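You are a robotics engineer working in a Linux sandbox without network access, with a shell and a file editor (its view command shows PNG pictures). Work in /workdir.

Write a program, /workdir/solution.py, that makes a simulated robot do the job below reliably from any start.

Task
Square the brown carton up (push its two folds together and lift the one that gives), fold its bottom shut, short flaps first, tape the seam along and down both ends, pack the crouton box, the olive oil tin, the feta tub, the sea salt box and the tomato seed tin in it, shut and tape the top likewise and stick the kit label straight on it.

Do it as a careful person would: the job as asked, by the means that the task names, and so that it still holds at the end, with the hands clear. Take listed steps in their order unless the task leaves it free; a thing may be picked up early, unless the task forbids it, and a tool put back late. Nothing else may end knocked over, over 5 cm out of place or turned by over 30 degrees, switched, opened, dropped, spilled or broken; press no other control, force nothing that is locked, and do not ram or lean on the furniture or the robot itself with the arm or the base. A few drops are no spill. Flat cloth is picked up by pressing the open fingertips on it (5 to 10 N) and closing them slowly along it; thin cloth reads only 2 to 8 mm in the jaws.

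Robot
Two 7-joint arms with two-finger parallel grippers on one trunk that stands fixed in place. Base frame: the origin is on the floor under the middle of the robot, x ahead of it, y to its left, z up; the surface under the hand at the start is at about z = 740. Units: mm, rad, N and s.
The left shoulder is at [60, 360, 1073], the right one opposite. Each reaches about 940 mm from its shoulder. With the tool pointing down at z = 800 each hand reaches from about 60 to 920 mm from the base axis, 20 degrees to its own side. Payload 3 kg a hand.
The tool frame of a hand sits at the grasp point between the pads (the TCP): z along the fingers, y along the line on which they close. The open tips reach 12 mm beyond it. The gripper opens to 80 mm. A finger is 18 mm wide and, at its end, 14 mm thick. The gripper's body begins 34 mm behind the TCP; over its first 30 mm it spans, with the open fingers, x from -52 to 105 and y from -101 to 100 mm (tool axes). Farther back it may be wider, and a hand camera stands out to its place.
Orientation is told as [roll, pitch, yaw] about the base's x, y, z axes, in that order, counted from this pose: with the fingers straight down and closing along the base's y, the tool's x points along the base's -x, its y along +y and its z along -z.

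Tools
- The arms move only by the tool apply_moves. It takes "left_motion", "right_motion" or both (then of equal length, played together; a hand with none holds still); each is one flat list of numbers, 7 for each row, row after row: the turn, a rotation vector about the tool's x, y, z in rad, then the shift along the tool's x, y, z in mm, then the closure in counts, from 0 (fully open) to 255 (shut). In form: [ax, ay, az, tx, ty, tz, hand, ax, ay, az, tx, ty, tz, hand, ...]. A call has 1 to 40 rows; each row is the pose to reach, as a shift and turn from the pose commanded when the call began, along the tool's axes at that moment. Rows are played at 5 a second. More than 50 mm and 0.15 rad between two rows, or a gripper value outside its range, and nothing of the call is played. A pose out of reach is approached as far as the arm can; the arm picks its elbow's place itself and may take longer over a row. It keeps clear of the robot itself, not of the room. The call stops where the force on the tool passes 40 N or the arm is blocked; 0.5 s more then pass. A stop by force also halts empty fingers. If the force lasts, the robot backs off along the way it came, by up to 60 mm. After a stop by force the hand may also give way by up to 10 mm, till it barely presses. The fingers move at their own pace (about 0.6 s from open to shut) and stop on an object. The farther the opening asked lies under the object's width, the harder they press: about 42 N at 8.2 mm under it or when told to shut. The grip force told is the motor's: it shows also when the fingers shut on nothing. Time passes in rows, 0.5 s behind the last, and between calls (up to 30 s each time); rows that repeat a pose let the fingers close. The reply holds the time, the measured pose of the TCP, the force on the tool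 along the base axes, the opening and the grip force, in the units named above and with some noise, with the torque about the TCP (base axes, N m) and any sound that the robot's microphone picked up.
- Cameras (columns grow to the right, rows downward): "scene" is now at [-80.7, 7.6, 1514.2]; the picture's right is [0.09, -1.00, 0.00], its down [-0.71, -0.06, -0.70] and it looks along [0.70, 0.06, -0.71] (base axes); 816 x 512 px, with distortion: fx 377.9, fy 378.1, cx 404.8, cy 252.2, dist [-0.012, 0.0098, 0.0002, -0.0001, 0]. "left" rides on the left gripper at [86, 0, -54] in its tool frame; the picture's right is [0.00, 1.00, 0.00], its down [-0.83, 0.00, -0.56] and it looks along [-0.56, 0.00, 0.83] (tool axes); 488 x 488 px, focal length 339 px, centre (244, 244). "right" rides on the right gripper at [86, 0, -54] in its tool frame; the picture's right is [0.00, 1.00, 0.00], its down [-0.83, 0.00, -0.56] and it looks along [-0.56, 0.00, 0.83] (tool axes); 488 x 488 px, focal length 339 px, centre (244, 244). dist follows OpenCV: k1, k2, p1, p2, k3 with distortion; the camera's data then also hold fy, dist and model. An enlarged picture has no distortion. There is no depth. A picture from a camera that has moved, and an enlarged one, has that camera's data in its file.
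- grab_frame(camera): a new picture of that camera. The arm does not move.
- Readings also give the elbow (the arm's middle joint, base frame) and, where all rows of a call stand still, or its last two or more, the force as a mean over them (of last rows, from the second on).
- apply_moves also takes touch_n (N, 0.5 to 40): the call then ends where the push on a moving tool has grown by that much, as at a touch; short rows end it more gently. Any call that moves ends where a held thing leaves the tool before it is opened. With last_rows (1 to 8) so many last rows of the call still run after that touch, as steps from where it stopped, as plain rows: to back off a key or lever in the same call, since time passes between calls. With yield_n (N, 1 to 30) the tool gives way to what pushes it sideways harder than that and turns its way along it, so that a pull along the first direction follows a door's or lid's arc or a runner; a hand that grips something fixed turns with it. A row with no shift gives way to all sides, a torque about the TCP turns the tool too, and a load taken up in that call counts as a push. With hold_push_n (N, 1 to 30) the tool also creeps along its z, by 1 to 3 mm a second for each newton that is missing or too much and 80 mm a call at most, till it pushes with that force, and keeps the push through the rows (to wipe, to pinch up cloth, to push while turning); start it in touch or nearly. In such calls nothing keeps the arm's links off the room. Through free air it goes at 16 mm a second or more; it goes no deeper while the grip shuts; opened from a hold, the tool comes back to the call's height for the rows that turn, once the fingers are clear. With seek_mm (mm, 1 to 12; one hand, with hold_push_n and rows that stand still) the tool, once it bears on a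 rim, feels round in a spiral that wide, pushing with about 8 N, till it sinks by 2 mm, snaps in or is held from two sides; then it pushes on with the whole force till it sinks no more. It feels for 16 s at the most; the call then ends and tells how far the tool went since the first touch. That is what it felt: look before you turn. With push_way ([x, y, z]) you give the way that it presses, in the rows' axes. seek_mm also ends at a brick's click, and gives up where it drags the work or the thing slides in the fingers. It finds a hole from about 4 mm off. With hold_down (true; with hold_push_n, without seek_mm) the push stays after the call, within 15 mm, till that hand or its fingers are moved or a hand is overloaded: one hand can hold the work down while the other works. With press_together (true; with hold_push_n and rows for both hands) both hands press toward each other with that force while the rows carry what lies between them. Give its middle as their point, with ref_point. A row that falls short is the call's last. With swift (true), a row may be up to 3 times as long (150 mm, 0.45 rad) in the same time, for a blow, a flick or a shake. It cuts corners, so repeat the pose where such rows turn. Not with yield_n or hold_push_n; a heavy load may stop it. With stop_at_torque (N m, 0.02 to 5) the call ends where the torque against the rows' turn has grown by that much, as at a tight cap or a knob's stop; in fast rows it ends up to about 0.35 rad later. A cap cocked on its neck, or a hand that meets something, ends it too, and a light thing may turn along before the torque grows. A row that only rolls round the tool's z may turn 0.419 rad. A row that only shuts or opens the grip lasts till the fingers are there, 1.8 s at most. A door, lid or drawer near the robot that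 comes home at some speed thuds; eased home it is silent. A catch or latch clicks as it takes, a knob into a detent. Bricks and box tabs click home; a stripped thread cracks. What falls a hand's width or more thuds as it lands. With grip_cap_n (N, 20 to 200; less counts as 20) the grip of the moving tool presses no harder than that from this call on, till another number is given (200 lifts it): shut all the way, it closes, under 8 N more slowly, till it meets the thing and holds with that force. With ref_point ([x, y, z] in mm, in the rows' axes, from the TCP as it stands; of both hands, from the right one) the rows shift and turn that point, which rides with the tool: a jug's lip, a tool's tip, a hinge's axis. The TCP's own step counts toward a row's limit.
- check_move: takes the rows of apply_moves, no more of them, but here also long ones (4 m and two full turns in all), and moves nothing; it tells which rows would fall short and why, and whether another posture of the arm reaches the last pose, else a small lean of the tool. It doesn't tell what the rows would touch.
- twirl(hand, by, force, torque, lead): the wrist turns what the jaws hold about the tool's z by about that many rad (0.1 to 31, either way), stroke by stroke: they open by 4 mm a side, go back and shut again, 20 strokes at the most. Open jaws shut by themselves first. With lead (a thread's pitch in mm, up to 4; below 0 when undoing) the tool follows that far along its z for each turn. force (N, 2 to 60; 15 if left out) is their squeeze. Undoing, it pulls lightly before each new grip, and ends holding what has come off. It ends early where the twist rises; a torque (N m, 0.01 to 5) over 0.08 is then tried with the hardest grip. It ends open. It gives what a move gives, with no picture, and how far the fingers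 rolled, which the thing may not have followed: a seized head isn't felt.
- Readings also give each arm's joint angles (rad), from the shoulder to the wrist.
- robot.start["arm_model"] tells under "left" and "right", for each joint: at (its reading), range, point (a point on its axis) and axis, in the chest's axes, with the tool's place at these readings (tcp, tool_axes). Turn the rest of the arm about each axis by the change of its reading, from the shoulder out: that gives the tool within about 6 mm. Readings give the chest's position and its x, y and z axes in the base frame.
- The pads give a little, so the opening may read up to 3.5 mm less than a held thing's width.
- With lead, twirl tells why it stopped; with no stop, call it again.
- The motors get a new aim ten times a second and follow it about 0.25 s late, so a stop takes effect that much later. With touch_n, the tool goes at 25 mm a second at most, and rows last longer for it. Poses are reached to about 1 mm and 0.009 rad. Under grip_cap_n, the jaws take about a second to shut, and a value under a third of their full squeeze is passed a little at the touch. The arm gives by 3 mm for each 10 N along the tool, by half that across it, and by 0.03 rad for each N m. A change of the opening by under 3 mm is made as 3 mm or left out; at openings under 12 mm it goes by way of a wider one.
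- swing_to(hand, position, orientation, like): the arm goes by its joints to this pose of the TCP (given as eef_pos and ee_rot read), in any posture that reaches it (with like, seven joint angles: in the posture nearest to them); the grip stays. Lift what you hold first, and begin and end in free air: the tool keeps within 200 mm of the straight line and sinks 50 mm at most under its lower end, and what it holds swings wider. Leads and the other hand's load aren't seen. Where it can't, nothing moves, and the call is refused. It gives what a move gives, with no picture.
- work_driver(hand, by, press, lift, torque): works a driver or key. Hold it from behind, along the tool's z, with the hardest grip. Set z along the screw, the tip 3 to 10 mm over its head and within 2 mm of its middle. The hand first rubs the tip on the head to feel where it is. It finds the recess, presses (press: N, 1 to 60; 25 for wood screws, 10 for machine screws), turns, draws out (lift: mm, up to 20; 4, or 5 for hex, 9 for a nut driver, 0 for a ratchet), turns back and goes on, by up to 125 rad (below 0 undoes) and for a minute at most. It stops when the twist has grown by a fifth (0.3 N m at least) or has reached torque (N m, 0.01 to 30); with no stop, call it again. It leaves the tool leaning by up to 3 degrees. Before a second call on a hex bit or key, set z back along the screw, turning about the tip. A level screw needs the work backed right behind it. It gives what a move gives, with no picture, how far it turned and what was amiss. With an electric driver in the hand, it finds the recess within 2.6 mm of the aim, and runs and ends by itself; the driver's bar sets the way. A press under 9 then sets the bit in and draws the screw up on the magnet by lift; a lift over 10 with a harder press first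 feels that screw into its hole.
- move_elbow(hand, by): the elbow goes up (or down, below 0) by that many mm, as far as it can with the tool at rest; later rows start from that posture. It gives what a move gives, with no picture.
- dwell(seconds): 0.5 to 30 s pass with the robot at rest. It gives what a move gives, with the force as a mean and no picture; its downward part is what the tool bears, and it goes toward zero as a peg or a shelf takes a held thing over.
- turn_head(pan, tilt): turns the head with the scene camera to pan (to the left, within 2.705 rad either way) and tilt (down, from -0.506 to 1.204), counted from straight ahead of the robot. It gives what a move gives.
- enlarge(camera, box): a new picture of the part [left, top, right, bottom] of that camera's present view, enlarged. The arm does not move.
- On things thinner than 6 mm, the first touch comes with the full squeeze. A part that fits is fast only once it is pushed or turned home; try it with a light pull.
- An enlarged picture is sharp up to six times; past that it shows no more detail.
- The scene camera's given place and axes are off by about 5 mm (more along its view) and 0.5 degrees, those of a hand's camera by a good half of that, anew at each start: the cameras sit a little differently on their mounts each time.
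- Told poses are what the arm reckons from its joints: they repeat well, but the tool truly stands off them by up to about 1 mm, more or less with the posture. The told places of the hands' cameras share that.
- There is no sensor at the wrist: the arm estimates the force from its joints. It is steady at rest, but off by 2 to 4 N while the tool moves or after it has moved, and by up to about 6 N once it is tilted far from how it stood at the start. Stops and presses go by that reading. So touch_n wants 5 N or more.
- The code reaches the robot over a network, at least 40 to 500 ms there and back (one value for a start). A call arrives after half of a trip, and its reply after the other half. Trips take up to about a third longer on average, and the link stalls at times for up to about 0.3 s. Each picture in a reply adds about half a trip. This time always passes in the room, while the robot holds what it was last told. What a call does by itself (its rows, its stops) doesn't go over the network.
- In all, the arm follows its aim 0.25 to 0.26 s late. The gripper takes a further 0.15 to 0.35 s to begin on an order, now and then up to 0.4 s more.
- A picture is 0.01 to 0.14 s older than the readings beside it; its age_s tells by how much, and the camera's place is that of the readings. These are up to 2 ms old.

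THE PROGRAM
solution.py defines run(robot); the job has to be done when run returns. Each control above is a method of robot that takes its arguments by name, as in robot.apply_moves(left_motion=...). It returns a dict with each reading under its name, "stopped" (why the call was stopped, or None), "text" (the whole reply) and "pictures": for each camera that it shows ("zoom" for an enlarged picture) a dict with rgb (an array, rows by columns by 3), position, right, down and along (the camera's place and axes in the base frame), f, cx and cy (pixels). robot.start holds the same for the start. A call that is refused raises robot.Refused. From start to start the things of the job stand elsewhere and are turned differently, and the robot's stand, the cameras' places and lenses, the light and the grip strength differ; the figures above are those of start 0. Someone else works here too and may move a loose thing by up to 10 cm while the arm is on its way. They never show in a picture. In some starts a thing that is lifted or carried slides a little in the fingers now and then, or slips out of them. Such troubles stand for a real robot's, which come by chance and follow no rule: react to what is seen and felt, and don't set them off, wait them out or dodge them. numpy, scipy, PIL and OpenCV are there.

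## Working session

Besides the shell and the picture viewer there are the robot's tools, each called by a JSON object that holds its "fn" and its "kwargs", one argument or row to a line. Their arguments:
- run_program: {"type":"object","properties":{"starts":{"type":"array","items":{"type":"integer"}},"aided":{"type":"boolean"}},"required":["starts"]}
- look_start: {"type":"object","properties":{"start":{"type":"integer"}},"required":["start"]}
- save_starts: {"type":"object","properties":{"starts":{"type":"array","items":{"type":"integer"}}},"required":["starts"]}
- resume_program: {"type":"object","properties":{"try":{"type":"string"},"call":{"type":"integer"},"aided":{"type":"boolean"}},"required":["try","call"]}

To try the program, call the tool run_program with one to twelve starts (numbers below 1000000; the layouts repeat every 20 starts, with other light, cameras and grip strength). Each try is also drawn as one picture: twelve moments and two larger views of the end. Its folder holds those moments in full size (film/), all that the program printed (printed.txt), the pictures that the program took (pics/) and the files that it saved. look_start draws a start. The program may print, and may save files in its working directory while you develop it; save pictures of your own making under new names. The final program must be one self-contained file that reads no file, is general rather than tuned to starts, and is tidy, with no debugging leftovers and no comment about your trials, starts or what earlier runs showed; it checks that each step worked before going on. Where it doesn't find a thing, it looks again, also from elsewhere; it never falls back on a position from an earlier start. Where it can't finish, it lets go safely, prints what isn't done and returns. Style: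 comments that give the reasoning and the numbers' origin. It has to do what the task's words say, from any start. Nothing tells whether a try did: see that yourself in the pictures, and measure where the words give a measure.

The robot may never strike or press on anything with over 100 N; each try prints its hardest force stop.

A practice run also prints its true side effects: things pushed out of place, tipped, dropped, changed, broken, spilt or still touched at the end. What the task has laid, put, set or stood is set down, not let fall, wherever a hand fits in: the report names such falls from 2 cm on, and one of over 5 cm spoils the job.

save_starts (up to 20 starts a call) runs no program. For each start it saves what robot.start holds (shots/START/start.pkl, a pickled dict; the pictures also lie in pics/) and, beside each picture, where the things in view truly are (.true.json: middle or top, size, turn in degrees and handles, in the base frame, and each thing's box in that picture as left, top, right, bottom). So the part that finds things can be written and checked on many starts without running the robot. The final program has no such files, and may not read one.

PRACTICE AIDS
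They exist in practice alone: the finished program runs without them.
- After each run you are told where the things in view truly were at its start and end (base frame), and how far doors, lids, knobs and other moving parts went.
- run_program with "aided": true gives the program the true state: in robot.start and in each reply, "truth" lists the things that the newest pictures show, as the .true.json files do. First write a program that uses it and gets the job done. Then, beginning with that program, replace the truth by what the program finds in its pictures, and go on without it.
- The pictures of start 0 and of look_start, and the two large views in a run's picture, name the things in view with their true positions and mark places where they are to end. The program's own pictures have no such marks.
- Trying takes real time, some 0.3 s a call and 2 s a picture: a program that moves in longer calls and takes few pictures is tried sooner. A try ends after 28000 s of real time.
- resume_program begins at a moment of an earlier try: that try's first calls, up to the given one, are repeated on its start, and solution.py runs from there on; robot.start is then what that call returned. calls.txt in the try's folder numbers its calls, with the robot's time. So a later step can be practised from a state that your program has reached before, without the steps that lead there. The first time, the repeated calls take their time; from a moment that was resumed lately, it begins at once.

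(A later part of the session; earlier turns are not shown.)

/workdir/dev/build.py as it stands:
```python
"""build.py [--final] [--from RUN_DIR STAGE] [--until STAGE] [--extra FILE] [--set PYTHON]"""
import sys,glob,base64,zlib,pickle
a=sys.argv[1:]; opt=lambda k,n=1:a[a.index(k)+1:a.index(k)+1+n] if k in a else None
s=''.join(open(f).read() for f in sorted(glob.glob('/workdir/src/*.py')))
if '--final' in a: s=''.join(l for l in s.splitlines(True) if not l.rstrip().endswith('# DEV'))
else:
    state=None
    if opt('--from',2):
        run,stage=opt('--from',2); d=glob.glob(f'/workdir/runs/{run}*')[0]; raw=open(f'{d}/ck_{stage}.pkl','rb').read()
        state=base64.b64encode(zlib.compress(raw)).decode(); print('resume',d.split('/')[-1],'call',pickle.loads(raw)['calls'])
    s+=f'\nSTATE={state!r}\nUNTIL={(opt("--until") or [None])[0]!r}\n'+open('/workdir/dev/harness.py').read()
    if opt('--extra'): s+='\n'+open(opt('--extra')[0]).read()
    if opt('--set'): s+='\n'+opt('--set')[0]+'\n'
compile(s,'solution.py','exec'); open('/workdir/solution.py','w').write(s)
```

{"fn": "resume_program", "kwargs": {
  "try": "115_start128",
  "call": 170,
  "aided": true
}}

```text
start 128: the program ran to its end; ended at 805 s after 312 calls; force stops 0; side effects: none; picture: runs/117_start128/film.png
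truly, at the start (base frame, mm): brown carton middle [529.0, 24.0, 742.0], turned -89.0 degrees; crouton box middle [461.0, 245.0, 760.0], turned 66.0 degrees; brown carton inside top [485.0, 23.0, 828.0], turned -89.0 degrees; olive oil tin middle [567.0, 353.0, 756.0], turned -102.0 degrees; feta tub middle [562.0, 242.0, 758.0], turned 115.0 degrees; sea salt box middle [752.0, 124.0, 756.0], turned -23.0 degrees; tomato seed tin middle [453.0, -524.0, 751.0], turned 164.0 degrees; kit label middle [698.0, 310.0, 815.0], turned -94.0 degrees; brown carton back top flap middle [627.0, -144.0, 752.0], turned to 0.0 degrees (shut 90.0, open 0.0); brown carton back wall middle [533.0, -146.0, 752.0], turned to 178.0 degrees (shut 90.0, open 0.0); brown carton back bottom flap middle [439.0, -148.0, 752.0], turned to 0.0 degrees (shut 90.0, open 0.0); green tape gun middle [592.0, -391.0, 769.0], turned -7.0 degrees; brown carton front top flap middle [623.0, 26.0, 742.0], turned to 0.0 degrees (shut 90.0, open 0.0); label feeder middle [724.0, 308.0, 777.0], turned -94.0 degrees; brown carton left top flap middle [619.0, 61.0, 749.0], turned to 0.0 degrees (shut 90.0, open 0.0); brown carton left wall middle [529.0, 59.0, 749.0], turned to 2.0 degrees (shut 90.0, open 0.0)
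truly, at the end (base frame, mm): brown carton middle [477.0, -103.0, 876.0], turned -57.0 degrees; crouton box middle [461.0, 245.0, 760.0], turned 66.0 degrees; olive oil tin middle [567.0, 353.0, 756.0], turned -102.0 degrees; feta tub middle [562.0, 242.0, 758.0], turned 115.0 degrees; sea salt box middle [752.0, 124.0, 756.0], turned -23.0 degrees; tomato seed tin middle [451.0, -529.0, 751.0], turned 168.0 degrees; kit label middle [698.0, 310.0, 815.0], turned -94.0 degrees; folded green t-shirt middle [566.0, 635.0, 771.0], turned -89.0 degrees; planter pot middle [569.0, -645.0, 769.0], turned -90.0 degrees; folded green t-shirt middle [569.0, 640.0, 750.0], turned -91.0 degrees; planter pot middle [569.0, -731.0, 769.0], turned -90.0 degrees; green tape gun middle [592.0, -391.0, 769.0], turned -7.0 degrees
truly, parts that move: brown carton back top flap turns from 90 (shut) to 0 (open) degrees: 0 at the start, 0 to 3.6 on the way, 1.8 at the end; brown carton back wall turns from 90 (shut) to 0 (open) degrees: 178 at the start, 45 to 178 on the way, 89.9 at the end; brown carton back bottom flap turns from 90 (shut) to 0 (open) degrees: 0 at the start, 0 to 90.3 on the way, 46.5 at the end; brown carton front top flap turns from 90 (shut) to 0 (open) degrees: 0 at the start, -1.5 to 0.5 on the way, -0.6 at the end; brown carton left top flap turns from 90 (shut) to 0 (open) degrees: 0 at the start, 0 to 0 on the way, 0 at the end; brown carton left wall turns from 90 (shut) to 0 (open) degrees: 2 at the start, 2 to 135 on the way, 90.1 at the end; brown carton left bottom flap turns from 90 (shut) to 0 (open) degrees: 0 at the start, 0 to 101.9 on the way, 87.2 at the end; brown carton front bottom flap turns from 90 (shut) to 0 (open) degrees: 0 at the start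, -0.2 to 90.3 on the way, 50.9 at the end
calls 482 refused 0 t 804.5 wall 494
```

```bash
cd /workdir && cat > dev/gd.sh <<'E'
#!/bin/bash
grep "^# \|STOP\|${2:-drag<}\|\[tape" runs/$1/log.txt | sed -E 's/<attempt//g; s/l:[-0-9 ]+F[-0-9 ]+o[0-9]+//; s/np.float64//g; s/<take_gun<put_gun_back<tape//' | cut -c1-170
E
chmod +x dev/gd.sh; dev/gd.sh 117_start128
```

```text
171 swing<travel<go<find_again t298.8  r:663 -389 1100 F -2 0 1 o14 [brown at 477 -103 876 y-57 t90] [crouton at 461 245 760 y66 t0] [oil at 567 353 756 y-102 t0] [feta a
# glimpse 900 -515 772 0.58
190 swing<travel<go<views_round<find_lost_gun<find_again t329.0  r:802 -559 1068 F -1 0 0 o80 [tape at 911 -511 767 y-92 t176 d9]
194 swing<travel<go<views_round<find_lost_gun<find_again t334.0  r:759 -519 1055 F -0 -0 0 o80 [tape at 915 -510 768 y-92 t174 d4]
204 hand<views_round<find_lost_gun<find_again  [tape at 919 -509 768 y-93 t174 d4]
# gun 919 -513 761 -179 -5 -93 true [919.0, -509.0, 768.0] -93.0 174
# carry gun right 2 []
# drag gun 906 -548 795 -78 78 0 0.6 -0.2 -0.8
206 swing<travel<go<drag_gun t359.5  r:866 -496 986 F -1 1 1 o80 [tape at 923 -508 767 y-93 t174 d4]
211 move<drag<drag_gun t368.6  r:906 -548 820 F -1 1 1 o12
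212 move<drag<drag_gun t370.2  r:906 -548 813 F -2 0 6 o12 [tape at 928 -504 769 y-92 t180 d7]
213 move<press<drag<drag_gun t371.2  r:906 -548 813 F -4 1 11 o12
214 move<press<drag<drag_gun t372.2  r:906 -548 813 F -6 1 14 o12
215 move<press<drag<drag_gun t373.3  r:906 -549 813 F -6 1 15 o12
216 move<press<drag<drag_gun t374.3  r:906 -549 813 F -6 1 16 o12
217 move<press<drag<drag_gun t375.3  r:906 -549 813 F -5 1 16 o12
218 move<press<drag<drag_gun t376.3  r:906 -549 813 F -4 1 17 o12
219 move<drag<drag_gun t379.3  r:830 -470 813 F 1 -1 19 o12 [tape at 854 -427 769 y-93 t180 d107]
220 move<nudge<drag<drag_gun t380.5  r:828 -471 813 F -1 1 0 o12
221 move<nudge<drag<drag_gun t382.5  r:828 -470 903 F -2 0 1 o12
# glimpse 833 -426 788 0.69
# gun 856 -428 768 -179 -1 -94 true [854.0, -427.0, 769.0] -94.0 180
# carry gun right 2 []
# drag gun 843 -464 798 -110 0 0 0.0 0.0 -1.0
259 move<drag<drag_gun t441.8  r:843 -464 824 F -1 -1 -1 o12
260 move<drag<drag_gun t443.4  r:843 -464 814 F -0 -1 -1 o12
261 move<press<drag<drag_gun t444.4  r:844 -464 811 F -1 -1 -1 o12
262 move<press<drag<drag_gun t445.4  r:844 -464 810 F -2 -1 3 o12
263 move<press<drag<drag_gun t446.4  r:844 -464 810 F -3 -1 7 o12
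264 move<press<drag<drag_gun t447.4  r:844 -464 810 F -4 -1 9 o12
265 move<press<drag<drag_gun t448.5  r:844 -464 810 F -3 -1 10 o12
266 move<press<drag<drag_gun t449.5  r:844 -464 810 F -3 -1 10 o12
267 move<press<drag<drag_gun t450.5  r:844 -464 810 F -4 -1 11 o12
268 move<drag<drag_gun t453.5  r:735 -463 810 F -0 -0 13 o12 [tape at 749 -427 769 y-94 t180 d105]
269 move<nudge<drag<drag_gun t454.7  r:733 -464 814 F -1 -1 -1 o12 [tape at 749 -425 767 y-94 t176 d3]
270 move<nudge<drag<drag_gun t455.9  r:733 -463 905 F -0 -0 -0 o12
# glimpse 756 -435 772 0.70
# gun 751 -426 766 179 -4 -94 true [749.0, -425.0, 767.0] -94.0 176
# carry gun right 2 [(17, '532 -368 33', set()), (17, '532 -368 33', set()), (21, '562 -368 -27', set()), (17, '532 -368 -47', set())]
# refit gun q0.60
313 move<nudge<grasp_gun<carry_gun t527.3  r:771 -374 796 F -0 -0 -4 o22 [tape INr -52 -17 3 41 -0 2 y-94 t177]
314 move<nudge<grasp_gun<carry_gun t528.6  r:771 -374 876 F -1 0 -0 o0 STOP stopped in row 5 (right hand): the held thing left the tool; the commanded pose is now the mea
# AGAIN put_gun_back (right hand): the held thing left the tool ['put_gun_back:2597', 'take_gun:2589', 'carry_gun:2528', 'grasp_gun:2459', 'nudge:481', 'move:448']
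317 move<ease<withdraw<tape t535.1  r:772 -372 926 F -0 -1 -1 o14 [tape at 765 -413 767 y-97 t176 d4]
# glimpse 752 -387 791 0.59
337 swing<travel<go<views_round<find_lost_gun<find_again t566.6  r:568 -535 1150 F 0 -1 -1 o80 [tape at 776 -411 767 y-99 t176 d11]
343 move<travel<go<views_round<find_lost_gun<find_again t575.2  r:699 -415 1080 F -0 1 -2 o80 [tape at 781 -411 768 y-99 t174 d5]
# gun 783 -412 767 -180 -5 -100 true [783.0, -410.0, 767.0] -100.0 175
# carry gun right 2 [(17, '532 -368 33', set()), (17, '532 -368 33', set()), (21, '562 -368 -27', set()), (17, '532 -368 -47', set())]
353 swing<travel<go<grasp_gun<carry_gun t596.5  r:809 -356 896 F -1 1 -1 o80 [tape at 787 -409 767 y-100 t176 d6]
# refit gun q0.62
360 move<nudge<grasp_gun<carry_gun t605.5  r:816 -361 795 F -1 0 -5 o22 [tape INr -52 -17 2 42 0 2 y-100 t176]
370 move<jaws<let_go<carry_gun t622.2  r:564 -351 848 F -0 -2 -3 o70 [tape at 600 -332 806 y35 t90]
371 move<ease<carry_gun t626.0  r:573 -364 907 F 0 0 -1 o70 [seed at 451 -529 751 y168 t0 d5] [tape at 548 -388 789 y41 t90 d78]
# glimpse 561 -407 792 0.54
# gun 550 -389 790 -90 -21 41 true [548.0, -388.0, 789.0] 41.0 90
# carry gun right 3 [(0, '502 -398 -7', set()), (0, '502 -398 -7', set()), (0, '502 -398 -7', set()), (0, '502 -398 -7', set())]
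# refit gun q0.61
416 move<nudge<grasp_gun<carry_gun t698.3  r:506 -426 821 F -1 -1 -4 o34 [tape INr -53 0 20 42 0 4 y40 t90]
424 move<jaws<let_go<carry_gun t712.4  r:537 -404 831 F -0 -1 -2 o70 [tape at 578 -405 769 y-18 t0]
# glimpse 564 -417 792 0.48
# gun 579 -407 769 0 -1 -19 true [578.0, -405.0, 769.0] -18.0 0
469 move<nudge<grasp_gun t784.5  r:540 -412 804 F -1 1 -4 o22 [tape INr 29 -18 19 -57 -0 -21 y-18 t0]
476 move<jaws<let_go<put_gun_back<tape t795.6  r:556 -404 775 F -0 0 1 o42 [tape at 592 -391 769 y-7 t0]
# #### home -1 1 0 -7.0 0
```

```bash
cd /workdir && ./py dev/build.py && cat > dev/odd.sh <<'E'
#!/bin/bash
# what was out of the ordinary in the starts of a harness run
for d in runs/$1_start*; do echo "== ${d#runs/} $(tail -2 $d/printed.txt | tr '\n' ' ' | cut -c1-200)"; grep "^# AGAIN\|^# moved\|^# now\|^# drag\|^# push gun\|^# slide\|^# missed\|^# carry gun\|thud\|passed its limit" $d/log.txt | sed -E 's/<attempt//g; s/np.float64//g; s/ \[.*//' | cut -c1-${2:-130} | head -${3:-14}; done
E
chmod +x dev/odd.sh
```

```text
(no output)
```

{"fn": "run_program", "kwargs": {
  "starts": [124,130,131,132,133,134,135,136,137,138,139],
  "aided": true
}}

```text
start 124: the program ran to its end; ended at 1180 s after 749 calls; force stops 0; side effects: none; picture: runs/118_start124/film.png
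truly, at the start (base frame, mm): brown carton middle [419.0, 5.0, 742.0], turned -90.0 degrees; crouton box middle [308.0, 208.0, 760.0], turned 171.0 degrees; brown carton inside top [374.0, 5.0, 828.0], turned -90.0 degrees; olive oil tin middle [323.0, 390.0, 756.0], turned 52.0 degrees; feta tub middle [449.0, 220.0, 758.0], turned -157.0 degrees; sea salt box middle [461.0, 337.0, 756.0], turned -136.0 degrees; tomato seed tin middle [303.0, -574.0, 751.0], turned -4.0 degrees; kit label middle [554.0, 250.0, 815.0], turned -90.0 degrees; brown carton front top flap middle [513.0, 5.0, 742.0], turned to 0.0 degrees (shut 90.0, open 0.0); brown carton back top flap middle [513.0, -165.0, 752.0], turned to 0.0 degrees (shut 90.0, open 0.0); brown carton left top flap middle [509.0, 40.0, 749.0], turned to 0.0 degrees (shut 90.0, open 0.0); brown carton back wall middle [419.0, -165.0, 752.0], turned to 178.0 degrees (shut 90.0, open 0.0); label feeder middle [580.0, 250.0, 777.0], turned -90.0 degrees; brown carton left wall middle [419.0, 40.0, 749.0], turned to 2.0 degrees (shut 90.0, open 0.0); brown carton front bottom flap middle [325.0, 5.0, 742.0], turned to 0.0 degrees (shut 90.0, open 0.0); brown carton back bottom flap middle [325.0, -165.0, 752.0], turned to 0.0 degrees (shut 90.0, open 0.0)
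truly, at the end (base frame, mm): brown carton middle [587.0, -52.0, 792.0], turned -63.0 degrees; kit label middle [474.0, -111.0, 845.0], turned -153.0 degrees; folded green t-shirt middle [416.0, 585.0, 771.0], turned -89.0 degrees; folded green t-shirt middle [419.0, 590.0, 750.0], turned -91.0 degrees; planter pot middle [419.0, -695.0, 769.0], turned -90.0 degrees; green tape gun middle [447.0, -406.0, 769.0], turned 2.0 degrees; chive seedling middle [544.0, -708.0, 794.0], turned -90.0 degrees; planter pot middle [419.0, -781.0, 769.0], turned -90.0 degrees; basil seedling middle [544.0, -780.0, 791.0], turned -90.0 degrees
truly, parts that move: brown carton front top flap turns from 90 (shut) to 0 (open) degrees: 0 at the start, -1.9 to 90.3 on the way, 90.1 at the end; brown carton back top flap turns from 90 (shut) to 0 (open) degrees: 0 at the start, -0.2 to 90.3 on the way, 90.1 at the end; brown carton left top flap turns from 90 (shut) to 0 (open) degrees: 0 at the start, 0 to 98.6 on the way, 89.9 at the end; brown carton back wall turns from 90 (shut) to 0 (open) degrees: 178 at the start, 45 to 178 on the way, 89.8 at the end; brown carton left wall turns from 90 (shut) to 0 (open) degrees: 2 at the start, 2 to 135 on the way, 90.2 at the end; brown carton front bottom flap turns from 90 (shut) to 0 (open) degrees: 0 at the start, -0.1 to 90.3 on the way, 90 at the end; brown carton back bottom flap turns from 90 (shut) to 0 (open) degrees: 0 at the start, -0.3 to 90.3 on the way, 90 at the end; brown carton right wall turns from 90 (shut) to 0 (open) degrees: 2 at the start, 2 to 135 on the way, 90.2 at the end
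ALL DONE
calls 739 refused 10 t 1180.2 wall 1542

start 130: the program ran to its end; ended at 1597 s after 1032 calls; force stops 0; side effects: none; picture: runs/118_start130/film.png
truly, at the start (base frame, mm): brown carton middle [741.0, -154.0, 742.0], turned -90.0 degrees; crouton box middle [746.0, 221.0, 760.0], turned -165.0 degrees; brown carton inside top [696.0, -155.0, 828.0], turned -90.0 degrees; olive oil tin middle [519.0, 145.0, 756.0], turned -6.0 degrees; feta tub middle [544.0, -26.0, 758.0], turned -50.0 degrees; sea salt box middle [631.0, 261.0, 756.0], turned 43.0 degrees; tomato seed tin middle [497.0, -309.0, 751.0], turned 132.0 degrees; kit label middle [774.0, 77.0, 815.0], turned -104.0 degrees; folded green t-shirt middle [616.0, 435.0, 771.0], turned -89.0 degrees; brown carton back bottom flap middle [648.0, -325.0, 752.0], turned to 0.0 degrees (shut 90.0, open 0.0); brown carton right bottom flap middle [652.0, -360.0, 745.0], turned to -0.0 degrees (shut 90.0, open 0.0); folded green t-shirt middle [619.0, 440.0, 750.0], turned -91.0 degrees; label feeder middle [799.0, 71.0, 777.0], turned -104.0 degrees; brown carton front bottom flap middle [647.0, -155.0, 742.0], turned to 0.0 degrees (shut 90.0, open 0.0); brown carton left bottom flap middle [651.0, -120.0, 749.0], turned to 0.0 degrees (shut 90.0, open 0.0); brown carton back wall middle [742.0, -324.0, 752.0], turned to 178.0 degrees (shut 90.0, open 0.0)
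truly, at the end (base frame, mm): brown carton middle [668.0, -32.0, 792.0], turned -64.0 degrees; kit label middle [556.0, -94.0, 845.0], turned -154.0 degrees; folded green t-shirt middle [616.0, 438.0, 771.0], turned -90.0 degrees; folded green t-shirt middle [620.0, 441.0, 750.0], turned -92.0 degrees
truly, parts that move: brown carton back bottom flap turns from 90 (shut) to 0 (open) degrees: 0 at the start, -0.2 to 90.3 on the way, 90 at the end; brown carton right bottom flap turns from 90 (shut) to 0 (open) degrees: -0 at the start, -0.2 to 99.7 on the way, 89.7 at the end; brown carton front bottom flap turns from 90 (shut) to 0 (open) degrees: 0 at the start, -0.4 to 90.3 on the way, 90 at the end; brown carton left bottom flap turns from 90 (shut) to 0 (open) degrees: 0 at the start, 0 to 98.9 on the way, 89.7 at the end; brown carton back wall turns from 90 (shut) to 0 (open) degrees: 178 at the start, 45 to 178 on the way, 90 at the end; brown carton left wall turns from 90 (shut) to 0 (open) degrees: 2 at the start, 2 to 135 on the way, 90 at the end; brown carton left top flap turns from 90 (shut) to 0 (open) degrees: 0 at the start, 0 to 99 on the way, 89.8 at the end; brown carton front top flap turns from 90 (shut) to 0 (open) degrees: 0 at the start, -1.8 to 90.3 on the way, 90.1 at the end
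ALL DONE
calls 1023 refused 9 t 1596.8 wall 1890

start 131: the program ran to its end; ended at 1188 s after 749 calls; force stops 0; side effects: none; picture: runs/118_start131/film.png
truly, at the start (base frame, mm): brown carton middle [419.0, 105.0, 742.0], turned -90.0 degrees; crouton box middle [413.0, 291.0, 760.0], turned 168.0 degrees; brown carton inside top [374.0, 105.0, 828.0], turned -90.0 degrees; olive oil tin middle [321.0, 483.0, 756.0], turned -131.0 degrees; feta tub middle [496.0, 473.0, 758.0], turned -54.0 degrees; sea salt box middle [609.0, 171.0, 756.0], turned 27.0 degrees; tomato seed tin middle [381.0, -463.0, 751.0], turned 57.0 degrees; kit label middle [554.0, 350.0, 815.0], turned -90.0 degrees; label feeder middle [580.0, 350.0, 777.0], turned -90.0 degrees; brown carton back top flap middle [513.0, -65.0, 752.0], turned to 0.0 degrees (shut 90.0, open 0.0); brown carton back wall middle [419.0, -65.0, 752.0], turned to 178.0 degrees (shut 90.0, open 0.0); brown carton back bottom flap middle [325.0, -65.0, 752.0], turned to 0.0 degrees (shut 90.0, open 0.0); brown carton front top flap middle [513.0, 105.0, 742.0], turned to 0.0 degrees (shut 90.0, open 0.0); brown carton left top flap middle [509.0, 140.0, 749.0], turned to 0.0 degrees (shut 90.0, open 0.0); brown carton left wall middle [419.0, 140.0, 749.0], turned to 2.0 degrees (shut 90.0, open 0.0); brown carton front bottom flap middle [325.0, 105.0, 742.0], turned to 0.0 degrees (shut 90.0, open 0.0)
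truly, at the end (base frame, mm): brown carton middle [607.0, 4.0, 792.0], turned -64.0 degrees; kit label middle [496.0, -56.0, 845.0], turned -153.0 degrees; planter pot middle [419.0, -595.0, 769.0], turned -90.0 degrees; chive seedling middle [544.0, -608.0, 794.0], turned -90.0 degrees; folded green t-shirt middle [416.0, 685.0, 771.0], turned -89.0 degrees; planter pot middle [419.0, -681.0, 769.0], turned -90.0 degrees; basil seedling middle [544.0, -680.0, 791.0], turned -90.0 degrees; folded green t-shirt middle [419.0, 690.0, 750.0], turned -91.0 degrees; planter pot middle [419.0, -767.0, 769.0], turned -90.0 degrees; purple basil seedling middle [544.0, -752.0, 791.0], turned -90.0 degrees; seedling holder middle [544.0, -680.0, 754.0], turned -90.0 degrees; green tape gun middle [450.0, -305.0, 769.0], turned 2.0 degrees; label feeder middle [580.0, 350.0, 777.0], turned -90.0 degrees
truly, parts that move: brown carton back top flap turns from 90 (shut) to 0 (open) degrees: 0 at the start, 0 to 90.3 on the way, 90.2 at the end; brown carton back wall turns from 90 (shut) to 0 (open) degrees: 178 at the start, 45 to 178 on the way, 90.1 at the end; brown carton back bottom flap turns from 90 (shut) to 0 (open) degrees: 0 at the start, -0.5 to 90.3 on the way, 90 at the end; brown carton front top flap turns from 90 (shut) to 0 (open) degrees: 0 at the start, -1.7 to 90.3 on the way, 90.1 at the end; brown carton left top flap turns from 90 (shut) to 0 (open) degrees: 0 at the start, -0.3 to 97.9 on the way, 89.9 at the end; brown carton left wall turns from 90 (shut) to 0 (open) degrees: 2 at the start, 2 to 135 on the way, 89.9 at the end; brown carton front bottom flap turns from 90 (shut) to 0 (open) degrees: 0 at the start, -0.5 to 90.3 on the way, 90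 at the end; brown carton left bottom flap turns from 90 (shut) to 0 (open) degrees: 0 at the start, 0 to 102.4 on the way, 89.7 at the end
ALL DONE
calls 729 refused 20 t 1188.1 wall 1526

start 132: the program ran to its end; ended at 1441 s after 748 calls; force stops 0; side effects: none; picture: runs/118_start132/film.png
truly, at the start (base frame, mm): brown carton middle [619.0, 55.0, 742.0], turned -90.0 degrees; crouton box middle [534.0, 260.0, 760.0], turned 0.0 degrees; brown carton inside top [574.0, 55.0, 828.0], turned -90.0 degrees; olive oil tin middle [655.0, 313.0, 756.0], turned -93.0 degrees; feta tub middle [575.0, 447.0, 758.0], turned -165.0 degrees; sea salt box middle [730.0, 203.0, 756.0], turned -1.0 degrees; tomato seed tin middle [470.0, -521.0, 751.0], turned 21.0 degrees; kit label middle [754.0, 300.0, 815.0], turned -90.0 degrees; brown carton back wall middle [619.0, -115.0, 752.0], turned to 178.0 degrees (shut 90.0, open 0.0); brown carton back bottom flap middle [525.0, -115.0, 752.0], turned to 0.0 degrees (shut 90.0, open 0.0); brown carton right bottom flap middle [529.0, -150.0, 745.0], turned to -0.0 degrees (shut 90.0, open 0.0); brown carton back top flap middle [713.0, -115.0, 752.0], turned to 0.0 degrees (shut 90.0, open 0.0); brown carton front bottom flap middle [525.0, 55.0, 742.0], turned to 0.0 degrees (shut 90.0, open 0.0); brown carton left bottom flap middle [529.0, 90.0, 749.0], turned to 0.0 degrees (shut 90.0, open 0.0); green tape gun middle [648.0, -356.0, 769.0], turned 2.0 degrees; brown carton left wall middle [619.0, 90.0, 749.0], turned to 2.0 degrees (shut 90.0, open 0.0)
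truly, at the end (base frame, mm): brown carton middle [663.0, -49.0, 792.0], turned -60.0 degrees; kit label middle [556.0, -120.0, 845.0], turned -149.0 degrees; folded green t-shirt middle [616.0, 635.0, 771.0], turned -89.0 degrees; planter pot middle [619.0, -645.0, 769.0], turned -90.0 degrees; folded green t-shirt middle [619.0, 640.0, 750.0], turned -91.0 degrees; planter pot middle [619.0, -731.0, 769.0], turned -90.0 degrees
truly, parts that move: brown carton back wall turns from 90 (shut) to 0 (open) degrees: 178 at the start, 45 to 178 on the way, 90.1 at the end; brown carton back bottom flap turns from 90 (shut) to 0 (open) degrees: 0 at the start, -0.6 to 90.3 on the way, 90 at the end; brown carton right bottom flap turns from 90 (shut) to 0 (open) degrees: -0 at the start, -0 to 100.9 on the way, 89.7 at the end; brown carton back top flap turns from 90 (shut) to 0 (open) degrees: 0 at the start, 0 to 90.3 on the way, 90.1 at the end; brown carton front bottom flap turns from 90 (shut) to 0 (open) degrees: 0 at the start, 0 to 90.3 on the way, 90 at the end; brown carton left bottom flap turns from 90 (shut) to 0 (open) degrees: 0 at the start, -0.3 to 100.4 on the way, 89.7 at the end; brown carton left wall turns from 90 (shut) to 0 (open) degrees: 2 at the start, 2 to 135 on the way, 89.9 at the end; brown carton right wall turns from 90 (shut) to 0 (open) degrees: 2 at the start, 2 to 135 on the way, 89.9 at the end
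ALL DONE
calls 739 refused 9 t 1441.1 wall 1722

start 133: the program ran to its end; ended at 1228 s after 735 calls; force stops 0; side effects: none; picture: runs/118_start133/film.png
truly, at the start (base frame, mm): brown carton middle [469.0, 5.0, 742.0], turned -90.0 degrees; crouton box middle [374.0, 187.0, 760.0], turned 36.0 degrees; brown carton inside top [424.0, 5.0, 828.0], turned -90.0 degrees; olive oil tin middle [361.0, 344.0, 756.0], turned -58.0 degrees; feta tub middle [463.0, 369.0, 758.0], turned -172.0 degrees; sea salt box middle [513.0, 194.0, 756.0], turned 99.0 degrees; tomato seed tin middle [400.0, -553.0, 751.0], turned 172.0 degrees; kit label middle [604.0, 250.0, 815.0], turned -90.0 degrees; leaflet middle [843.0, -110.0, 873.0], turned -90.0 degrees; brown carton back top flap middle [563.0, -165.0, 752.0], turned to 0.0 degrees (shut 90.0, open 0.0); label feeder middle [630.0, 250.0, 777.0], turned -90.0 degrees; brown carton front top flap middle [563.0, 5.0, 742.0], turned to 0.0 degrees (shut 90.0, open 0.0); brown carton back wall middle [469.0, -165.0, 752.0], turned to 178.0 degrees (shut 90.0, open 0.0); folded green t-shirt middle [466.0, 585.0, 771.0], turned -89.0 degrees; brown carton left top flap middle [559.0, 40.0, 749.0], turned to 0.0 degrees (shut 90.0, open 0.0); folded green t-shirt middle [469.0, 589.0, 750.0], turned -91.0 degrees
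truly, at the end (base frame, mm): brown carton middle [630.0, -93.0, 792.0], turned -64.0 degrees; kit label middle [519.0, -158.0, 845.0], turned -153.0 degrees; folded green t-shirt middle [466.0, 585.0, 771.0], turned -89.0 degrees; folded green t-shirt middle [469.0, 589.0, 750.0], turned -91.0 degrees; planter pot middle [469.0, -695.0, 769.0], turned -90.0 degrees; green tape gun middle [499.0, -405.0, 769.0], turned 2.0 degrees; chive seedling middle [594.0, -708.0, 794.0], turned -90.0 degrees; planter pot middle [469.0, -781.0, 769.0], turned -90.0 degrees; basil seedling middle [594.0, -780.0, 791.0], turned -90.0 degrees
truly, parts that move: brown carton back top flap turns from 90 (shut) to 0 (open) degrees: 0 at the start, -0.1 to 90.3 on the way, 90.2 at the end; brown carton front top flap turns from 90 (shut) to 0 (open) degrees: 0 at the start, -1.6 to 90.3 on the way, 90.1 at the end; brown carton back wall turns from 90 (shut) to 0 (open) degrees: 178 at the start, 45 to 178 on the way, 90 at the end; brown carton left top flap turns from 90 (shut) to 0 (open) degrees: 0 at the start, 0 to 98.1 on the way, 89.9 at the end; brown carton right wall turns from 90 (shut) to 0 (open) degrees: 2 at the start, 2 to 135 on the way, 90 at the end; brown carton right bottom flap turns from 90 (shut) to 0 (open) degrees: -0 at the start, -0.1 to 101.2 on the way, 89.7 at the end; brown carton back bottom flap turns from 90 (shut) to 0 (open) degrees: 0 at the start, -0.6 to 90.3 on the way, 90 at the end; brown carton right top flap turns from 90 (shut) to 0 (open) degrees: -0 at the start, -0 to 99.8 on the way, 89.9 at the end
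ALL DONE
calls 724 refused 11 t 1228.1 wall 1574

start 134: the program ran to its end; ended at 1224 s after 699 calls; force stops 0; side effects: none; picture: runs/118_start134/film.png
truly, at the start (base frame, mm): brown carton middle [434.0, 61.0, 742.0], turned -88.0 degrees; crouton box middle [441.0, 299.0, 760.0], turned -103.0 degrees; brown carton inside top [389.0, 59.0, 828.0], turned -88.0 degrees; olive oil tin middle [365.0, 485.0, 756.0], turned 16.0 degrees; feta tub middle [673.0, 104.0, 758.0], turned -51.0 degrees; sea salt box middle [501.0, 472.0, 756.0], turned 175.0 degrees; tomato seed tin middle [386.0, -515.0, 751.0], turned 0.0 degrees; kit label middle [580.0, 367.0, 815.0], turned -98.0 degrees; brown carton back top flap middle [535.0, -105.0, 752.0], turned to 0.0 degrees (shut 90.0, open 0.0); brown carton back wall middle [441.0, -109.0, 752.0], turned to 178.0 degrees (shut 90.0, open 0.0); brown carton front top flap middle [528.0, 65.0, 742.0], turned to 0.0 degrees (shut 90.0, open 0.0); brown carton back bottom flap middle [347.0, -113.0, 752.0], turned to 0.0 degrees (shut 90.0, open 0.0); brown carton left top flap middle [522.0, 100.0, 749.0], turned to 0.0 degrees (shut 90.0, open 0.0); green tape gun middle [493.0, -307.0, 769.0], turned -10.0 degrees; brown carton left wall middle [432.0, 96.0, 749.0], turned to 2.0 degrees (shut 90.0, open 0.0); label feeder middle [606.0, 363.0, 777.0], turned -98.0 degrees
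truly, at the end (base frame, mm): brown carton middle [589.0, -18.0, 792.0], turned -64.0 degrees; kit label middle [478.0, -79.0, 845.0], turned -153.0 degrees; planter pot middle [469.0, -595.0, 769.0], turned -90.0 degrees; folded green t-shirt middle [466.0, 685.0, 771.0], turned -89.0 degrees; planter pot middle [469.0, -681.0, 769.0], turned -90.0 degrees; chive seedling middle [594.0, -608.0, 794.0], turned -90.0 degrees; folded green t-shirt middle [469.0, 690.0, 750.0], turned -91.0 degrees; basil seedling middle [594.0, -680.0, 791.0], turned -90.0 degrees; planter pot middle [469.0, -767.0, 769.0], turned -90.0 degrees; green tape gun middle [494.0, -309.0, 769.0], turned -10.0 degrees; purple basil seedling middle [594.0, -752.0, 791.0], turned -90.0 degrees; label feeder middle [606.0, 363.0, 777.0], turned -98.0 degrees; seedling holder middle [594.0, -680.0, 754.0], turned -90.0 degrees
truly, parts that move: brown carton back top flap turns from 90 (shut) to 0 (open) degrees: 0 at the start, 0 to 90.3 on the way, 90.1 at the end; brown carton back wall turns from 90 (shut) to 0 (open) degrees: 178 at the start, 45 to 178 on the way, 90.1 at the end; brown carton front top flap turns from 90 (shut) to 0 (open) degrees: 0 at the start, -1.4 to 90.3 on the way, 90.1 at the end; brown carton back bottom flap turns from 90 (shut) to 0 (open) degrees: 0 at the start, 0 to 90.3 on the way, 90 at the end; brown carton left top flap turns from 90 (shut) to 0 (open) degrees: 0 at the start, 0 to 98.3 on the way, 89.9 at the end; brown carton left wall turns from 90 (shut) to 0 (open) degrees: 2 at the start, 2 to 135 on the way, 89.9 at the end; brown carton right bottom flap turns from 90 (shut) to 0 (open) degrees: -0 at the start, -0 to 100.2 on the way, 89.7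 at the end; brown carton right top flap turns from 90 (shut) to 0 (open) degrees: -0 at the start, -0 to 99.9 on the way, 89.9 at the end
ALL DONE
calls 692 refused 7 t 1224.2 wall 1553

start 135: the program ran to its end; ended at 1388 s after 748 calls; force stops 0; side effects: none; picture: runs/118_start135/film.png
truly, at the start (base frame, mm): brown carton middle [531.0, 33.0, 742.0], turned -67.0 degrees; crouton box middle [490.0, 248.0, 760.0], turned -46.0 degrees; brown carton inside top [490.0, 16.0, 828.0], turned -67.0 degrees; olive oil tin middle [479.0, 348.0, 756.0], turned 0.0 degrees; feta tub middle [601.0, 359.0, 758.0], turned -175.0 degrees; sea salt box middle [460.0, 438.0, 756.0], turned -67.0 degrees; tomato seed tin middle [452.0, -467.0, 751.0], turned 76.0 degrees; kit label middle [732.0, 285.0, 815.0], turned -69.0 degrees; brown carton back wall middle [598.0, -123.0, 752.0], turned to 178.0 degrees (shut 90.0, open 0.0); brown carton back top flap middle [684.0, -86.0, 752.0], turned to 0.0 degrees (shut 90.0, open 0.0); green tape gun middle [651.0, -345.0, 769.0], turned 2.0 degrees; brown carton back bottom flap middle [512.0, -160.0, 752.0], turned to 0.0 degrees (shut 90.0, open 0.0); brown carton left top flap middle [600.0, 101.0, 749.0], turned to 0.0 degrees (shut 90.0, open 0.0); brown carton left wall middle [517.0, 65.0, 749.0], turned to 2.0 degrees (shut 90.0, open 0.0); label feeder middle [756.0, 295.0, 777.0], turned -69.0 degrees; brown carton left bottom flap middle [435.0, 30.0, 749.0], turned to 0.0 degrees (shut 90.0, open 0.0)
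truly, at the end (base frame, mm): brown carton middle [668.0, 47.0, 792.0], turned -64.0 degrees; kit label middle [554.0, -16.0, 845.0], turned -154.0 degrees; folded green t-shirt middle [566.0, 635.0, 771.0], turned -89.0 degrees; planter pot middle [569.0, -645.0, 769.0], turned -90.0 degrees; folded green t-shirt middle [569.0, 640.0, 750.0], turned -91.0 degrees; planter pot middle [569.0, -731.0, 769.0], turned -90.0 degrees
truly, parts that move: brown carton back wall turns from 90 (shut) to 0 (open) degrees: 178 at the start, 45 to 178 on the way, 90.1 at the end; brown carton back top flap turns from 90 (shut) to 0 (open) degrees: 0 at the start, 0 to 90.3 on the way, 90.1 at the end; brown carton back bottom flap turns from 90 (shut) to 0 (open) degrees: 0 at the start, -0.6 to 90.3 on the way, 90 at the end; brown carton left top flap turns from 90 (shut) to 0 (open) degrees: 0 at the start, 0 to 100.3 on the way, 89.8 at the end; brown carton left wall turns from 90 (shut) to 0 (open) degrees: 2 at the start, 2 to 135 on the way, 89.9 at the end; brown carton left bottom flap turns from 90 (shut) to 0 (open) degrees: 0 at the start, 0 to 101.4 on the way, 89.7 at the end; brown carton right bottom flap turns from 90 (shut) to 0 (open) degrees: -0 at the start, -0.1 to 100.8 on the way, 89.7 at the end; brown carton right wall turns from 90 (shut) to 0 (open) degrees: 2 at the start, 2 to 135 on the way, 89.9 at the end
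ALL DONE
calls 741 refused 7 t 1388.0 wall 1716

start 136: the program ran to its end; ended at 846 s after 461 calls; force stops 0; side effects: kit croutons was dropped, not set down; crouton box was let fall 7 cm into its place; picture: runs/118_start136/film.png
truly, at the start (base frame, mm): brown carton middle [604.0, 19.0, 742.0], turned -86.0 degrees; crouton box middle [520.0, 271.0, 760.0], turned 6.0 degrees; brown carton inside top [559.0, 16.0, 828.0], turned -86.0 degrees; olive oil tin middle [401.0, -16.0, 756.0], turned 63.0 degrees; feta tub middle [400.0, 352.0, 758.0], turned -31.0 degrees; sea salt box middle [479.0, 440.0, 756.0], turned 162.0 degrees; tomato seed tin middle [470.0, -491.0, 751.0], turned 132.0 degrees; kit label middle [718.0, 261.0, 815.0], turned -106.0 degrees; brown carton back wall middle [616.0, -151.0, 752.0], turned to 178.0 degrees (shut 90.0, open 0.0); label feeder middle [743.0, 254.0, 777.0], turned -106.0 degrees; brown carton back top flap middle [710.0, -144.0, 752.0], turned to 0.0 degrees (shut 90.0, open 0.0); brown carton back bottom flap middle [522.0, -157.0, 752.0], turned to 0.0 degrees (shut 90.0, open 0.0); brown carton right bottom flap middle [529.0, -192.0, 745.0], turned to -0.0 degrees (shut 90.0, open 0.0); green tape gun middle [576.0, -362.0, 769.0], turned -1.0 degrees; leaflet middle [882.0, -53.0, 873.0], turned -93.0 degrees; brown carton left bottom flap middle [512.0, 48.0, 749.0], turned to 0.0 degrees (shut 90.0, open 0.0)
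truly, at the end (base frame, mm): brown carton middle [692.0, 30.0, 792.0], turned -70.0 degrees; crouton box middle [527.0, 255.0, 760.0], turned 17.0 degrees; olive oil tin middle [401.0, -16.0, 756.0], turned 63.0 degrees; feta tub middle [400.0, 352.0, 758.0], turned -31.0 degrees; sea salt box middle [479.0, 440.0, 756.0], turned 162.0 degrees; tomato seed tin middle [470.0, -491.0, 751.0], turned 132.0 degrees; kit label middle [718.0, 261.0, 815.0], turned -106.0 degrees; folded green t-shirt middle [516.0, 635.0, 771.0], turned -89.0 degrees; planter pot middle [519.0, -645.0, 769.0], turned -90.0 degrees; folded green t-shirt middle [519.0, 640.0, 750.0], turned -91.0 degrees; planter pot middle [519.0, -731.0, 769.0], turned -90.0 degrees; chive seedling middle [644.0, -658.0, 794.0], turned -90.0 degrees; green tape gun middle [579.0, -364.0, 769.0], turned 0.0 degrees; basil seedling middle [644.0, -730.0, 791.0], turned -90.0 degrees
truly, parts that move: brown carton back wall turns from 90 (shut) to 0 (open) degrees: 178 at the start, 45 to 178 on the way, 90 at the end; brown carton back top flap turns from 90 (shut) to 0 (open) degrees: 0 at the start, 0 to 2.3 on the way, 0.8 at the end; brown carton back bottom flap turns from 90 (shut) to 0 (open) degrees: 0 at the start, 0 to 90.3 on the way, 90.2 at the end; brown carton right bottom flap turns from 90 (shut) to 0 (open) degrees: -0 at the start, -0.2 to 100.5 on the way, 89.9 at the end; brown carton left bottom flap turns from 90 (shut) to 0 (open) degrees: 0 at the start, -0.1 to 99.6 on the way, 89.9 at the end; brown carton right wall turns from 90 (shut) to 0 (open) degrees: 2 at the start, 2 to 135 on the way, 90 at the end; brown carton left wall turns from 90 (shut) to 0 (open) degrees: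 2 at the start, 2 to 135 on the way, 90 at the end; brown carton front bottom flap turns from 90 (shut) to 0 (open) degrees: 0 at the start, -0.1 to 90.3 on the way, 90.1 at the end
FAILED in pack call 460 Unfinished('cannot pick up the crouton box') ['attempt:1886', 'pack:2865', 'attempt:1886', 'put_in:2851', 'pick:2174']
calls 461 refused 0 t 838.0 wall 1046

start 137: the program ran to its end; ended at 1162 s after 750 calls; force stops 0; side effects: none; picture: runs/118_start137/film.png
truly, at the start (base frame, mm): crouton box middle [501.0, 380.0, 760.0], turned 73.0 degrees; brown carton inside top [455.0, 12.0, 828.0], turned -89.0 degrees; olive oil tin middle [652.0, 407.0, 756.0], turned -177.0 degrees; feta tub middle [573.0, 204.0, 758.0], turned 180.0 degrees; sea salt box middle [402.0, 381.0, 756.0], turned -8.0 degrees; tomato seed tin middle [601.0, -519.0, 751.0], turned 91.0 degrees; kit label middle [736.0, 264.0, 815.0], turned -71.0 degrees; brown carton back wall middle [503.0, -158.0, 752.0], turned to 178.0 degrees (shut 90.0, open 0.0); brown carton back bottom flap middle [409.0, -159.0, 752.0], turned to 0.0 degrees (shut 90.0, open 0.0); brown carton back top flap middle [596.0, -156.0, 752.0], turned to 0.0 degrees (shut 90.0, open 0.0); green tape gun middle [528.0, -334.0, 769.0], turned -9.0 degrees; brown carton front bottom flap middle [406.0, 11.0, 742.0], turned to 0.0 degrees (shut 90.0, open 0.0); brown carton front top flap middle [594.0, 14.0, 742.0], turned to 0.0 degrees (shut 90.0, open 0.0); brown carton left wall middle [499.0, 47.0, 749.0], turned to 2.0 degrees (shut 90.0, open 0.0); brown carton left bottom flap middle [409.0, 46.0, 749.0], turned to 0.0 degrees (shut 90.0, open 0.0); brown carton left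 top flap middle [589.0, 49.0, 749.0], turned to 0.0 degrees (shut 90.0, open 0.0)
truly, at the end (base frame, mm): brown carton middle [688.0, 7.0, 792.0], turned -64.0 degrees; kit label middle [577.0, -57.0, 845.0], turned -154.0 degrees; folded green t-shirt middle [516.0, 635.0, 771.0], turned -89.0 degrees; planter pot middle [519.0, -645.0, 769.0], turned -90.0 degrees; folded green t-shirt middle [519.0, 639.0, 750.0], turned -91.0 degrees; planter pot middle [519.0, -731.0, 769.0], turned -90.0 degrees; green tape gun middle [527.0, -336.0, 769.0], turned -10.0 degrees; chive seedling middle [644.0, -658.0, 794.0], turned -90.0 degrees; basil seedling middle [644.0, -730.0, 791.0], turned -90.0 degrees
truly, parts that move: brown carton back wall turns from 90 (shut) to 0 (open) degrees: 178 at the start, 45 to 178 on the way, 90.1 at the end; brown carton back bottom flap turns from 90 (shut) to 0 (open) degrees: 0 at the start, 0 to 90.3 on the way, 90 at the end; brown carton back top flap turns from 90 (shut) to 0 (open) degrees: 0 at the start, 0 to 90.3 on the way, 90.2 at the end; brown carton front bottom flap turns from 90 (shut) to 0 (open) degrees: 0 at the start, -0.3 to 90.3 on the way, 90 at the end; brown carton front top flap turns from 90 (shut) to 0 (open) degrees: 0 at the start, -1.9 to 90.3 on the way, 90.2 at the end; brown carton left wall turns from 90 (shut) to 0 (open) degrees: 2 at the start, 2 to 135 on the way, 89.9 at the end; brown carton left bottom flap turns from 90 (shut) to 0 (open) degrees: 0 at the start, 0 to 99.2 on the way, 89.7 at the end; brown carton left top flap turns from 90 (shut) to 0 (open) degrees: 0 at the start, 0 to 99 on the way, 89.9 at the end
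ALL DONE
calls 744 refused 6 t 1161.6 wall 1499

start 138: the program ran to its end; ended at 1221 s after 794 calls; force stops 0; side effects: none; picture: runs/118_start138/film.png
truly, at the start (base frame, mm): brown carton middle [622.0, 84.0, 742.0], turned -85.0 degrees; crouton box middle [516.0, 283.0, 760.0], turned 151.0 degrees; brown carton inside top [578.0, 81.0, 828.0], turned -85.0 degrees; olive oil tin middle [446.0, 436.0, 756.0], turned -56.0 degrees; feta tub middle [658.0, 319.0, 758.0], turned -27.0 degrees; sea salt box middle [672.0, 451.0, 756.0], turned 35.0 degrees; tomato seed tin middle [572.0, -492.0, 751.0], turned -116.0 degrees; kit label middle [791.0, 322.0, 815.0], turned -106.0 degrees; green tape gun middle [583.0, -273.0, 769.0], turned 3.0 degrees; brown carton back wall middle [636.0, -85.0, 752.0], turned to 178.0 degrees (shut 90.0, open 0.0); brown carton back top flap middle [730.0, -78.0, 752.0], turned to 0.0 degrees (shut 90.0, open 0.0); leaflet middle [874.0, -52.0, 873.0], turned -88.0 degrees; brown carton right bottom flap middle [549.0, -127.0, 745.0], turned to -0.0 degrees (shut 90.0, open 0.0); brown carton back bottom flap middle [543.0, -93.0, 752.0], turned to 0.0 degrees (shut 90.0, open 0.0); brown carton front top flap middle [716.0, 92.0, 742.0], turned to 0.0 degrees (shut 90.0, open 0.0); folded green t-shirt middle [566.0, 685.0, 771.0], turned -89.0 degrees
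truly, at the end (base frame, mm): brown carton middle [668.0, 44.0, 792.0], turned -64.0 degrees; kit label middle [556.0, -13.0, 845.0], turned -154.0 degrees; planter pot middle [569.0, -595.0, 769.0], turned -90.0 degrees; folded green t-shirt middle [566.0, 685.0, 771.0], turned -89.0 degrees; planter pot middle [569.0, -681.0, 769.0], turned -90.0 degrees; folded green t-shirt middle [569.0, 689.0, 750.0], turned -91.0 degrees; planter pot middle [569.0, -767.0, 769.0], turned -90.0 degrees; chive seedling middle [694.0, -608.0, 794.0], turned -90.0 degrees
truly, parts that move: brown carton back wall turns from 90 (shut) to 0 (open) degrees: 178 at the start, 45 to 178 on the way, 90.1 at the end; brown carton back top flap turns from 90 (shut) to 0 (open) degrees: 0 at the start, -0.1 to 90.3 on the way, 90.1 at the end; brown carton right bottom flap turns from 90 (shut) to 0 (open) degrees: -0 at the start, -0.1 to 100.1 on the way, 89.7 at the end; brown carton back bottom flap turns from 90 (shut) to 0 (open) degrees: 0 at the start, -0.3 to 90.3 on the way, 90 at the end; brown carton front top flap turns from 90 (shut) to 0 (open) degrees: 0 at the start, -1.5 to 90.3 on the way, 90.1 at the end; brown carton left bottom flap turns from 90 (shut) to 0 (open) degrees: 0 at the start, -0.2 to 99.6 on the way, 89.7 at the end; brown carton front bottom flap turns from 90 (shut) to 0 (open) degrees: 0 at the start, -0.4 to 90.3 on the way, 90 at the end; brown carton left wall turns from 90 (shut) to 0 (open) degrees: 2 at the start, 2 to 135 on the way, 89.9 at the end
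ALL DONE
calls 788 refused 6 t 1221.3 wall 1526

start 139: the program ran to its end; ended at 1117 s after 703 calls; force stops 0; side effects: none; picture: runs/118_start139/film.png
truly, at the start (base frame, mm): brown carton middle [519.0, 205.0, 742.0], turned -90.0 degrees; crouton box middle [580.0, 583.0, 760.0], turned -88.0 degrees; brown carton inside top [474.0, 205.0, 828.0], turned -90.0 degrees; olive oil tin middle [451.0, 560.0, 756.0], turned -74.0 degrees; feta tub middle [538.0, 455.0, 758.0], turned 91.0 degrees; sea salt box middle [467.0, 450.0, 756.0], turned -105.0 degrees; tomato seed tin middle [442.0, -364.0, 751.0], turned 16.0 degrees; kit label middle [654.0, 450.0, 815.0], turned -90.0 degrees; brown carton back top flap middle [613.0, 35.0, 752.0], turned to 0.0 degrees (shut 90.0, open 0.0); brown carton back wall middle [519.0, 35.0, 752.0], turned to 178.0 degrees (shut 90.0, open 0.0); leaflet middle [893.0, 90.0, 873.0], turned -90.0 degrees; brown carton front top flap middle [613.0, 205.0, 742.0], turned to 0.0 degrees (shut 90.0, open 0.0); green tape gun middle [548.0, -206.0, 769.0], turned 2.0 degrees; brown carton back bottom flap middle [425.0, 35.0, 752.0], turned to 0.0 degrees (shut 90.0, open 0.0); brown carton left top flap middle [609.0, 240.0, 749.0], turned to 0.0 degrees (shut 90.0, open 0.0); brown carton left wall middle [519.0, 240.0, 749.0], turned to 2.0 degrees (shut 90.0, open 0.0)
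truly, at the end (base frame, mm): brown carton middle [646.0, 69.0, 792.0], turned -64.0 degrees; kit label middle [536.0, 7.0, 845.0], turned -154.0 degrees; planter pot middle [519.0, -581.0, 769.0], turned -90.0 degrees; planter pot middle [519.0, -495.0, 769.0], turned -90.0 degrees; planter pot middle [519.0, -667.0, 769.0], turned -90.0 degrees; basil seedling middle [644.0, -580.0, 791.0], turned -90.0 degrees; chive seedling middle [644.0, -508.0, 794.0], turned -90.0 degrees; purple basil seedling middle [644.0, -652.0, 791.0], turned -90.0 degrees; folded green t-shirt middle [516.0, 785.0, 771.0], turned -89.0 degrees; seedling holder middle [644.0, -580.0, 754.0], turned -90.0 degrees
truly, parts that move: brown carton back top flap turns from 90 (shut) to 0 (open) degrees: 0 at the start, -0.2 to 90.3 on the way, 90.1 at the end; brown carton back wall turns from 90 (shut) to 0 (open) degrees: 178 at the start, 45 to 178 on the way, 90 at the end; brown carton front top flap turns from 90 (shut) to 0 (open) degrees: 0 at the start, -2 to 90.3 on the way, 90.1 at the end; brown carton back bottom flap turns from 90 (shut) to 0 (open) degrees: 0 at the start, -0.2 to 90.3 on the way, 90 at the end; brown carton left top flap turns from 90 (shut) to 0 (open) degrees: 0 at the start, 0 to 99.3 on the way, 89.9 at the end; brown carton left wall turns from 90 (shut) to 0 (open) degrees: 2 at the start, 2 to 135 on the way, 90 at the end; brown carton left bottom flap turns from 90 (shut) to 0 (open) degrees: 0 at the start, -0.1 to 98 on the way, 89.7 at the end; brown carton front bottom flap turns from 90 (shut) to 0 (open) degrees: 0 at the start, -0.3 to 90.3 on the way, 90 at the end
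ALL DONE
calls 697 refused 6 t 1116.8 wall 1450
```

```bash
cd /workdir && dev/odd.sh 118
```

```text
== 118_start124 ALL DONE calls 739 refused 10 t 1180.2 wall 1542 
== 118_start130 ALL DONE calls 1023 refused 9 t 1596.8 wall 1890 
# AGAIN put_in (left hand): the held thing left the tool
# AGAIN put_in (left hand): the held thing left the tool
693 move<lay_tape<tape t1096.8 l:558 -5 862 F -2 -2 3 o64 r:686 -272 1013 F -1 -1 -0 o0 heard: thud STOP stopped in row 6 (right h
# AGAIN lay_tape (right hand): the held thing left the tool
# carry gun right 0
# drag gun 861 -342 798 -110 0 0 0.3 0.0 -0.9
# carry gun right 0
== 118_start131 ALL DONE calls 729 refused 20 t 1188.1 wall 1526 
== 118_start132 ALL DONE calls 739 refused 9 t 1441.1 wall 1722 
== 118_start133 ALL DONE calls 724 refused 11 t 1228.1 wall 1574 
== 118_start134 ALL DONE calls 692 refused 7 t 1224.2 wall 1553 
== 118_start135 ALL DONE calls 741 refused 7 t 1388.0 wall 1716 
== 118_start136 FAILED in pack call 460 Unfinished('cannot pick up the crouton box') ['attempt:1886', 'pack:2865', 'attempt:1886', 'put_in:2851', 'pick:2174'] calls 461 refused 0 t 838.0 wall 1046 
# AGAIN put_in (left hand): the held thing left the tool
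== 118_start137 ALL DONE calls 744 refused 6 t 1161.6 wall 1499 
== 118_start138 ALL DONE calls 788 refused 6 t 1221.3 wall 1526 
411 move<ease<lift<pick<put_in<pack t671.8 l:658 318 910 F 1 2 -1 o40 r:380 -540 1100 F 0 0 -2 o79 heard: thud STOP stopped in row
# AGAIN put_in (left hand): the held thing left the tool
== 118_start139 ALL DONE calls 697 refused 6 t 1116.8 wall 1450 
```

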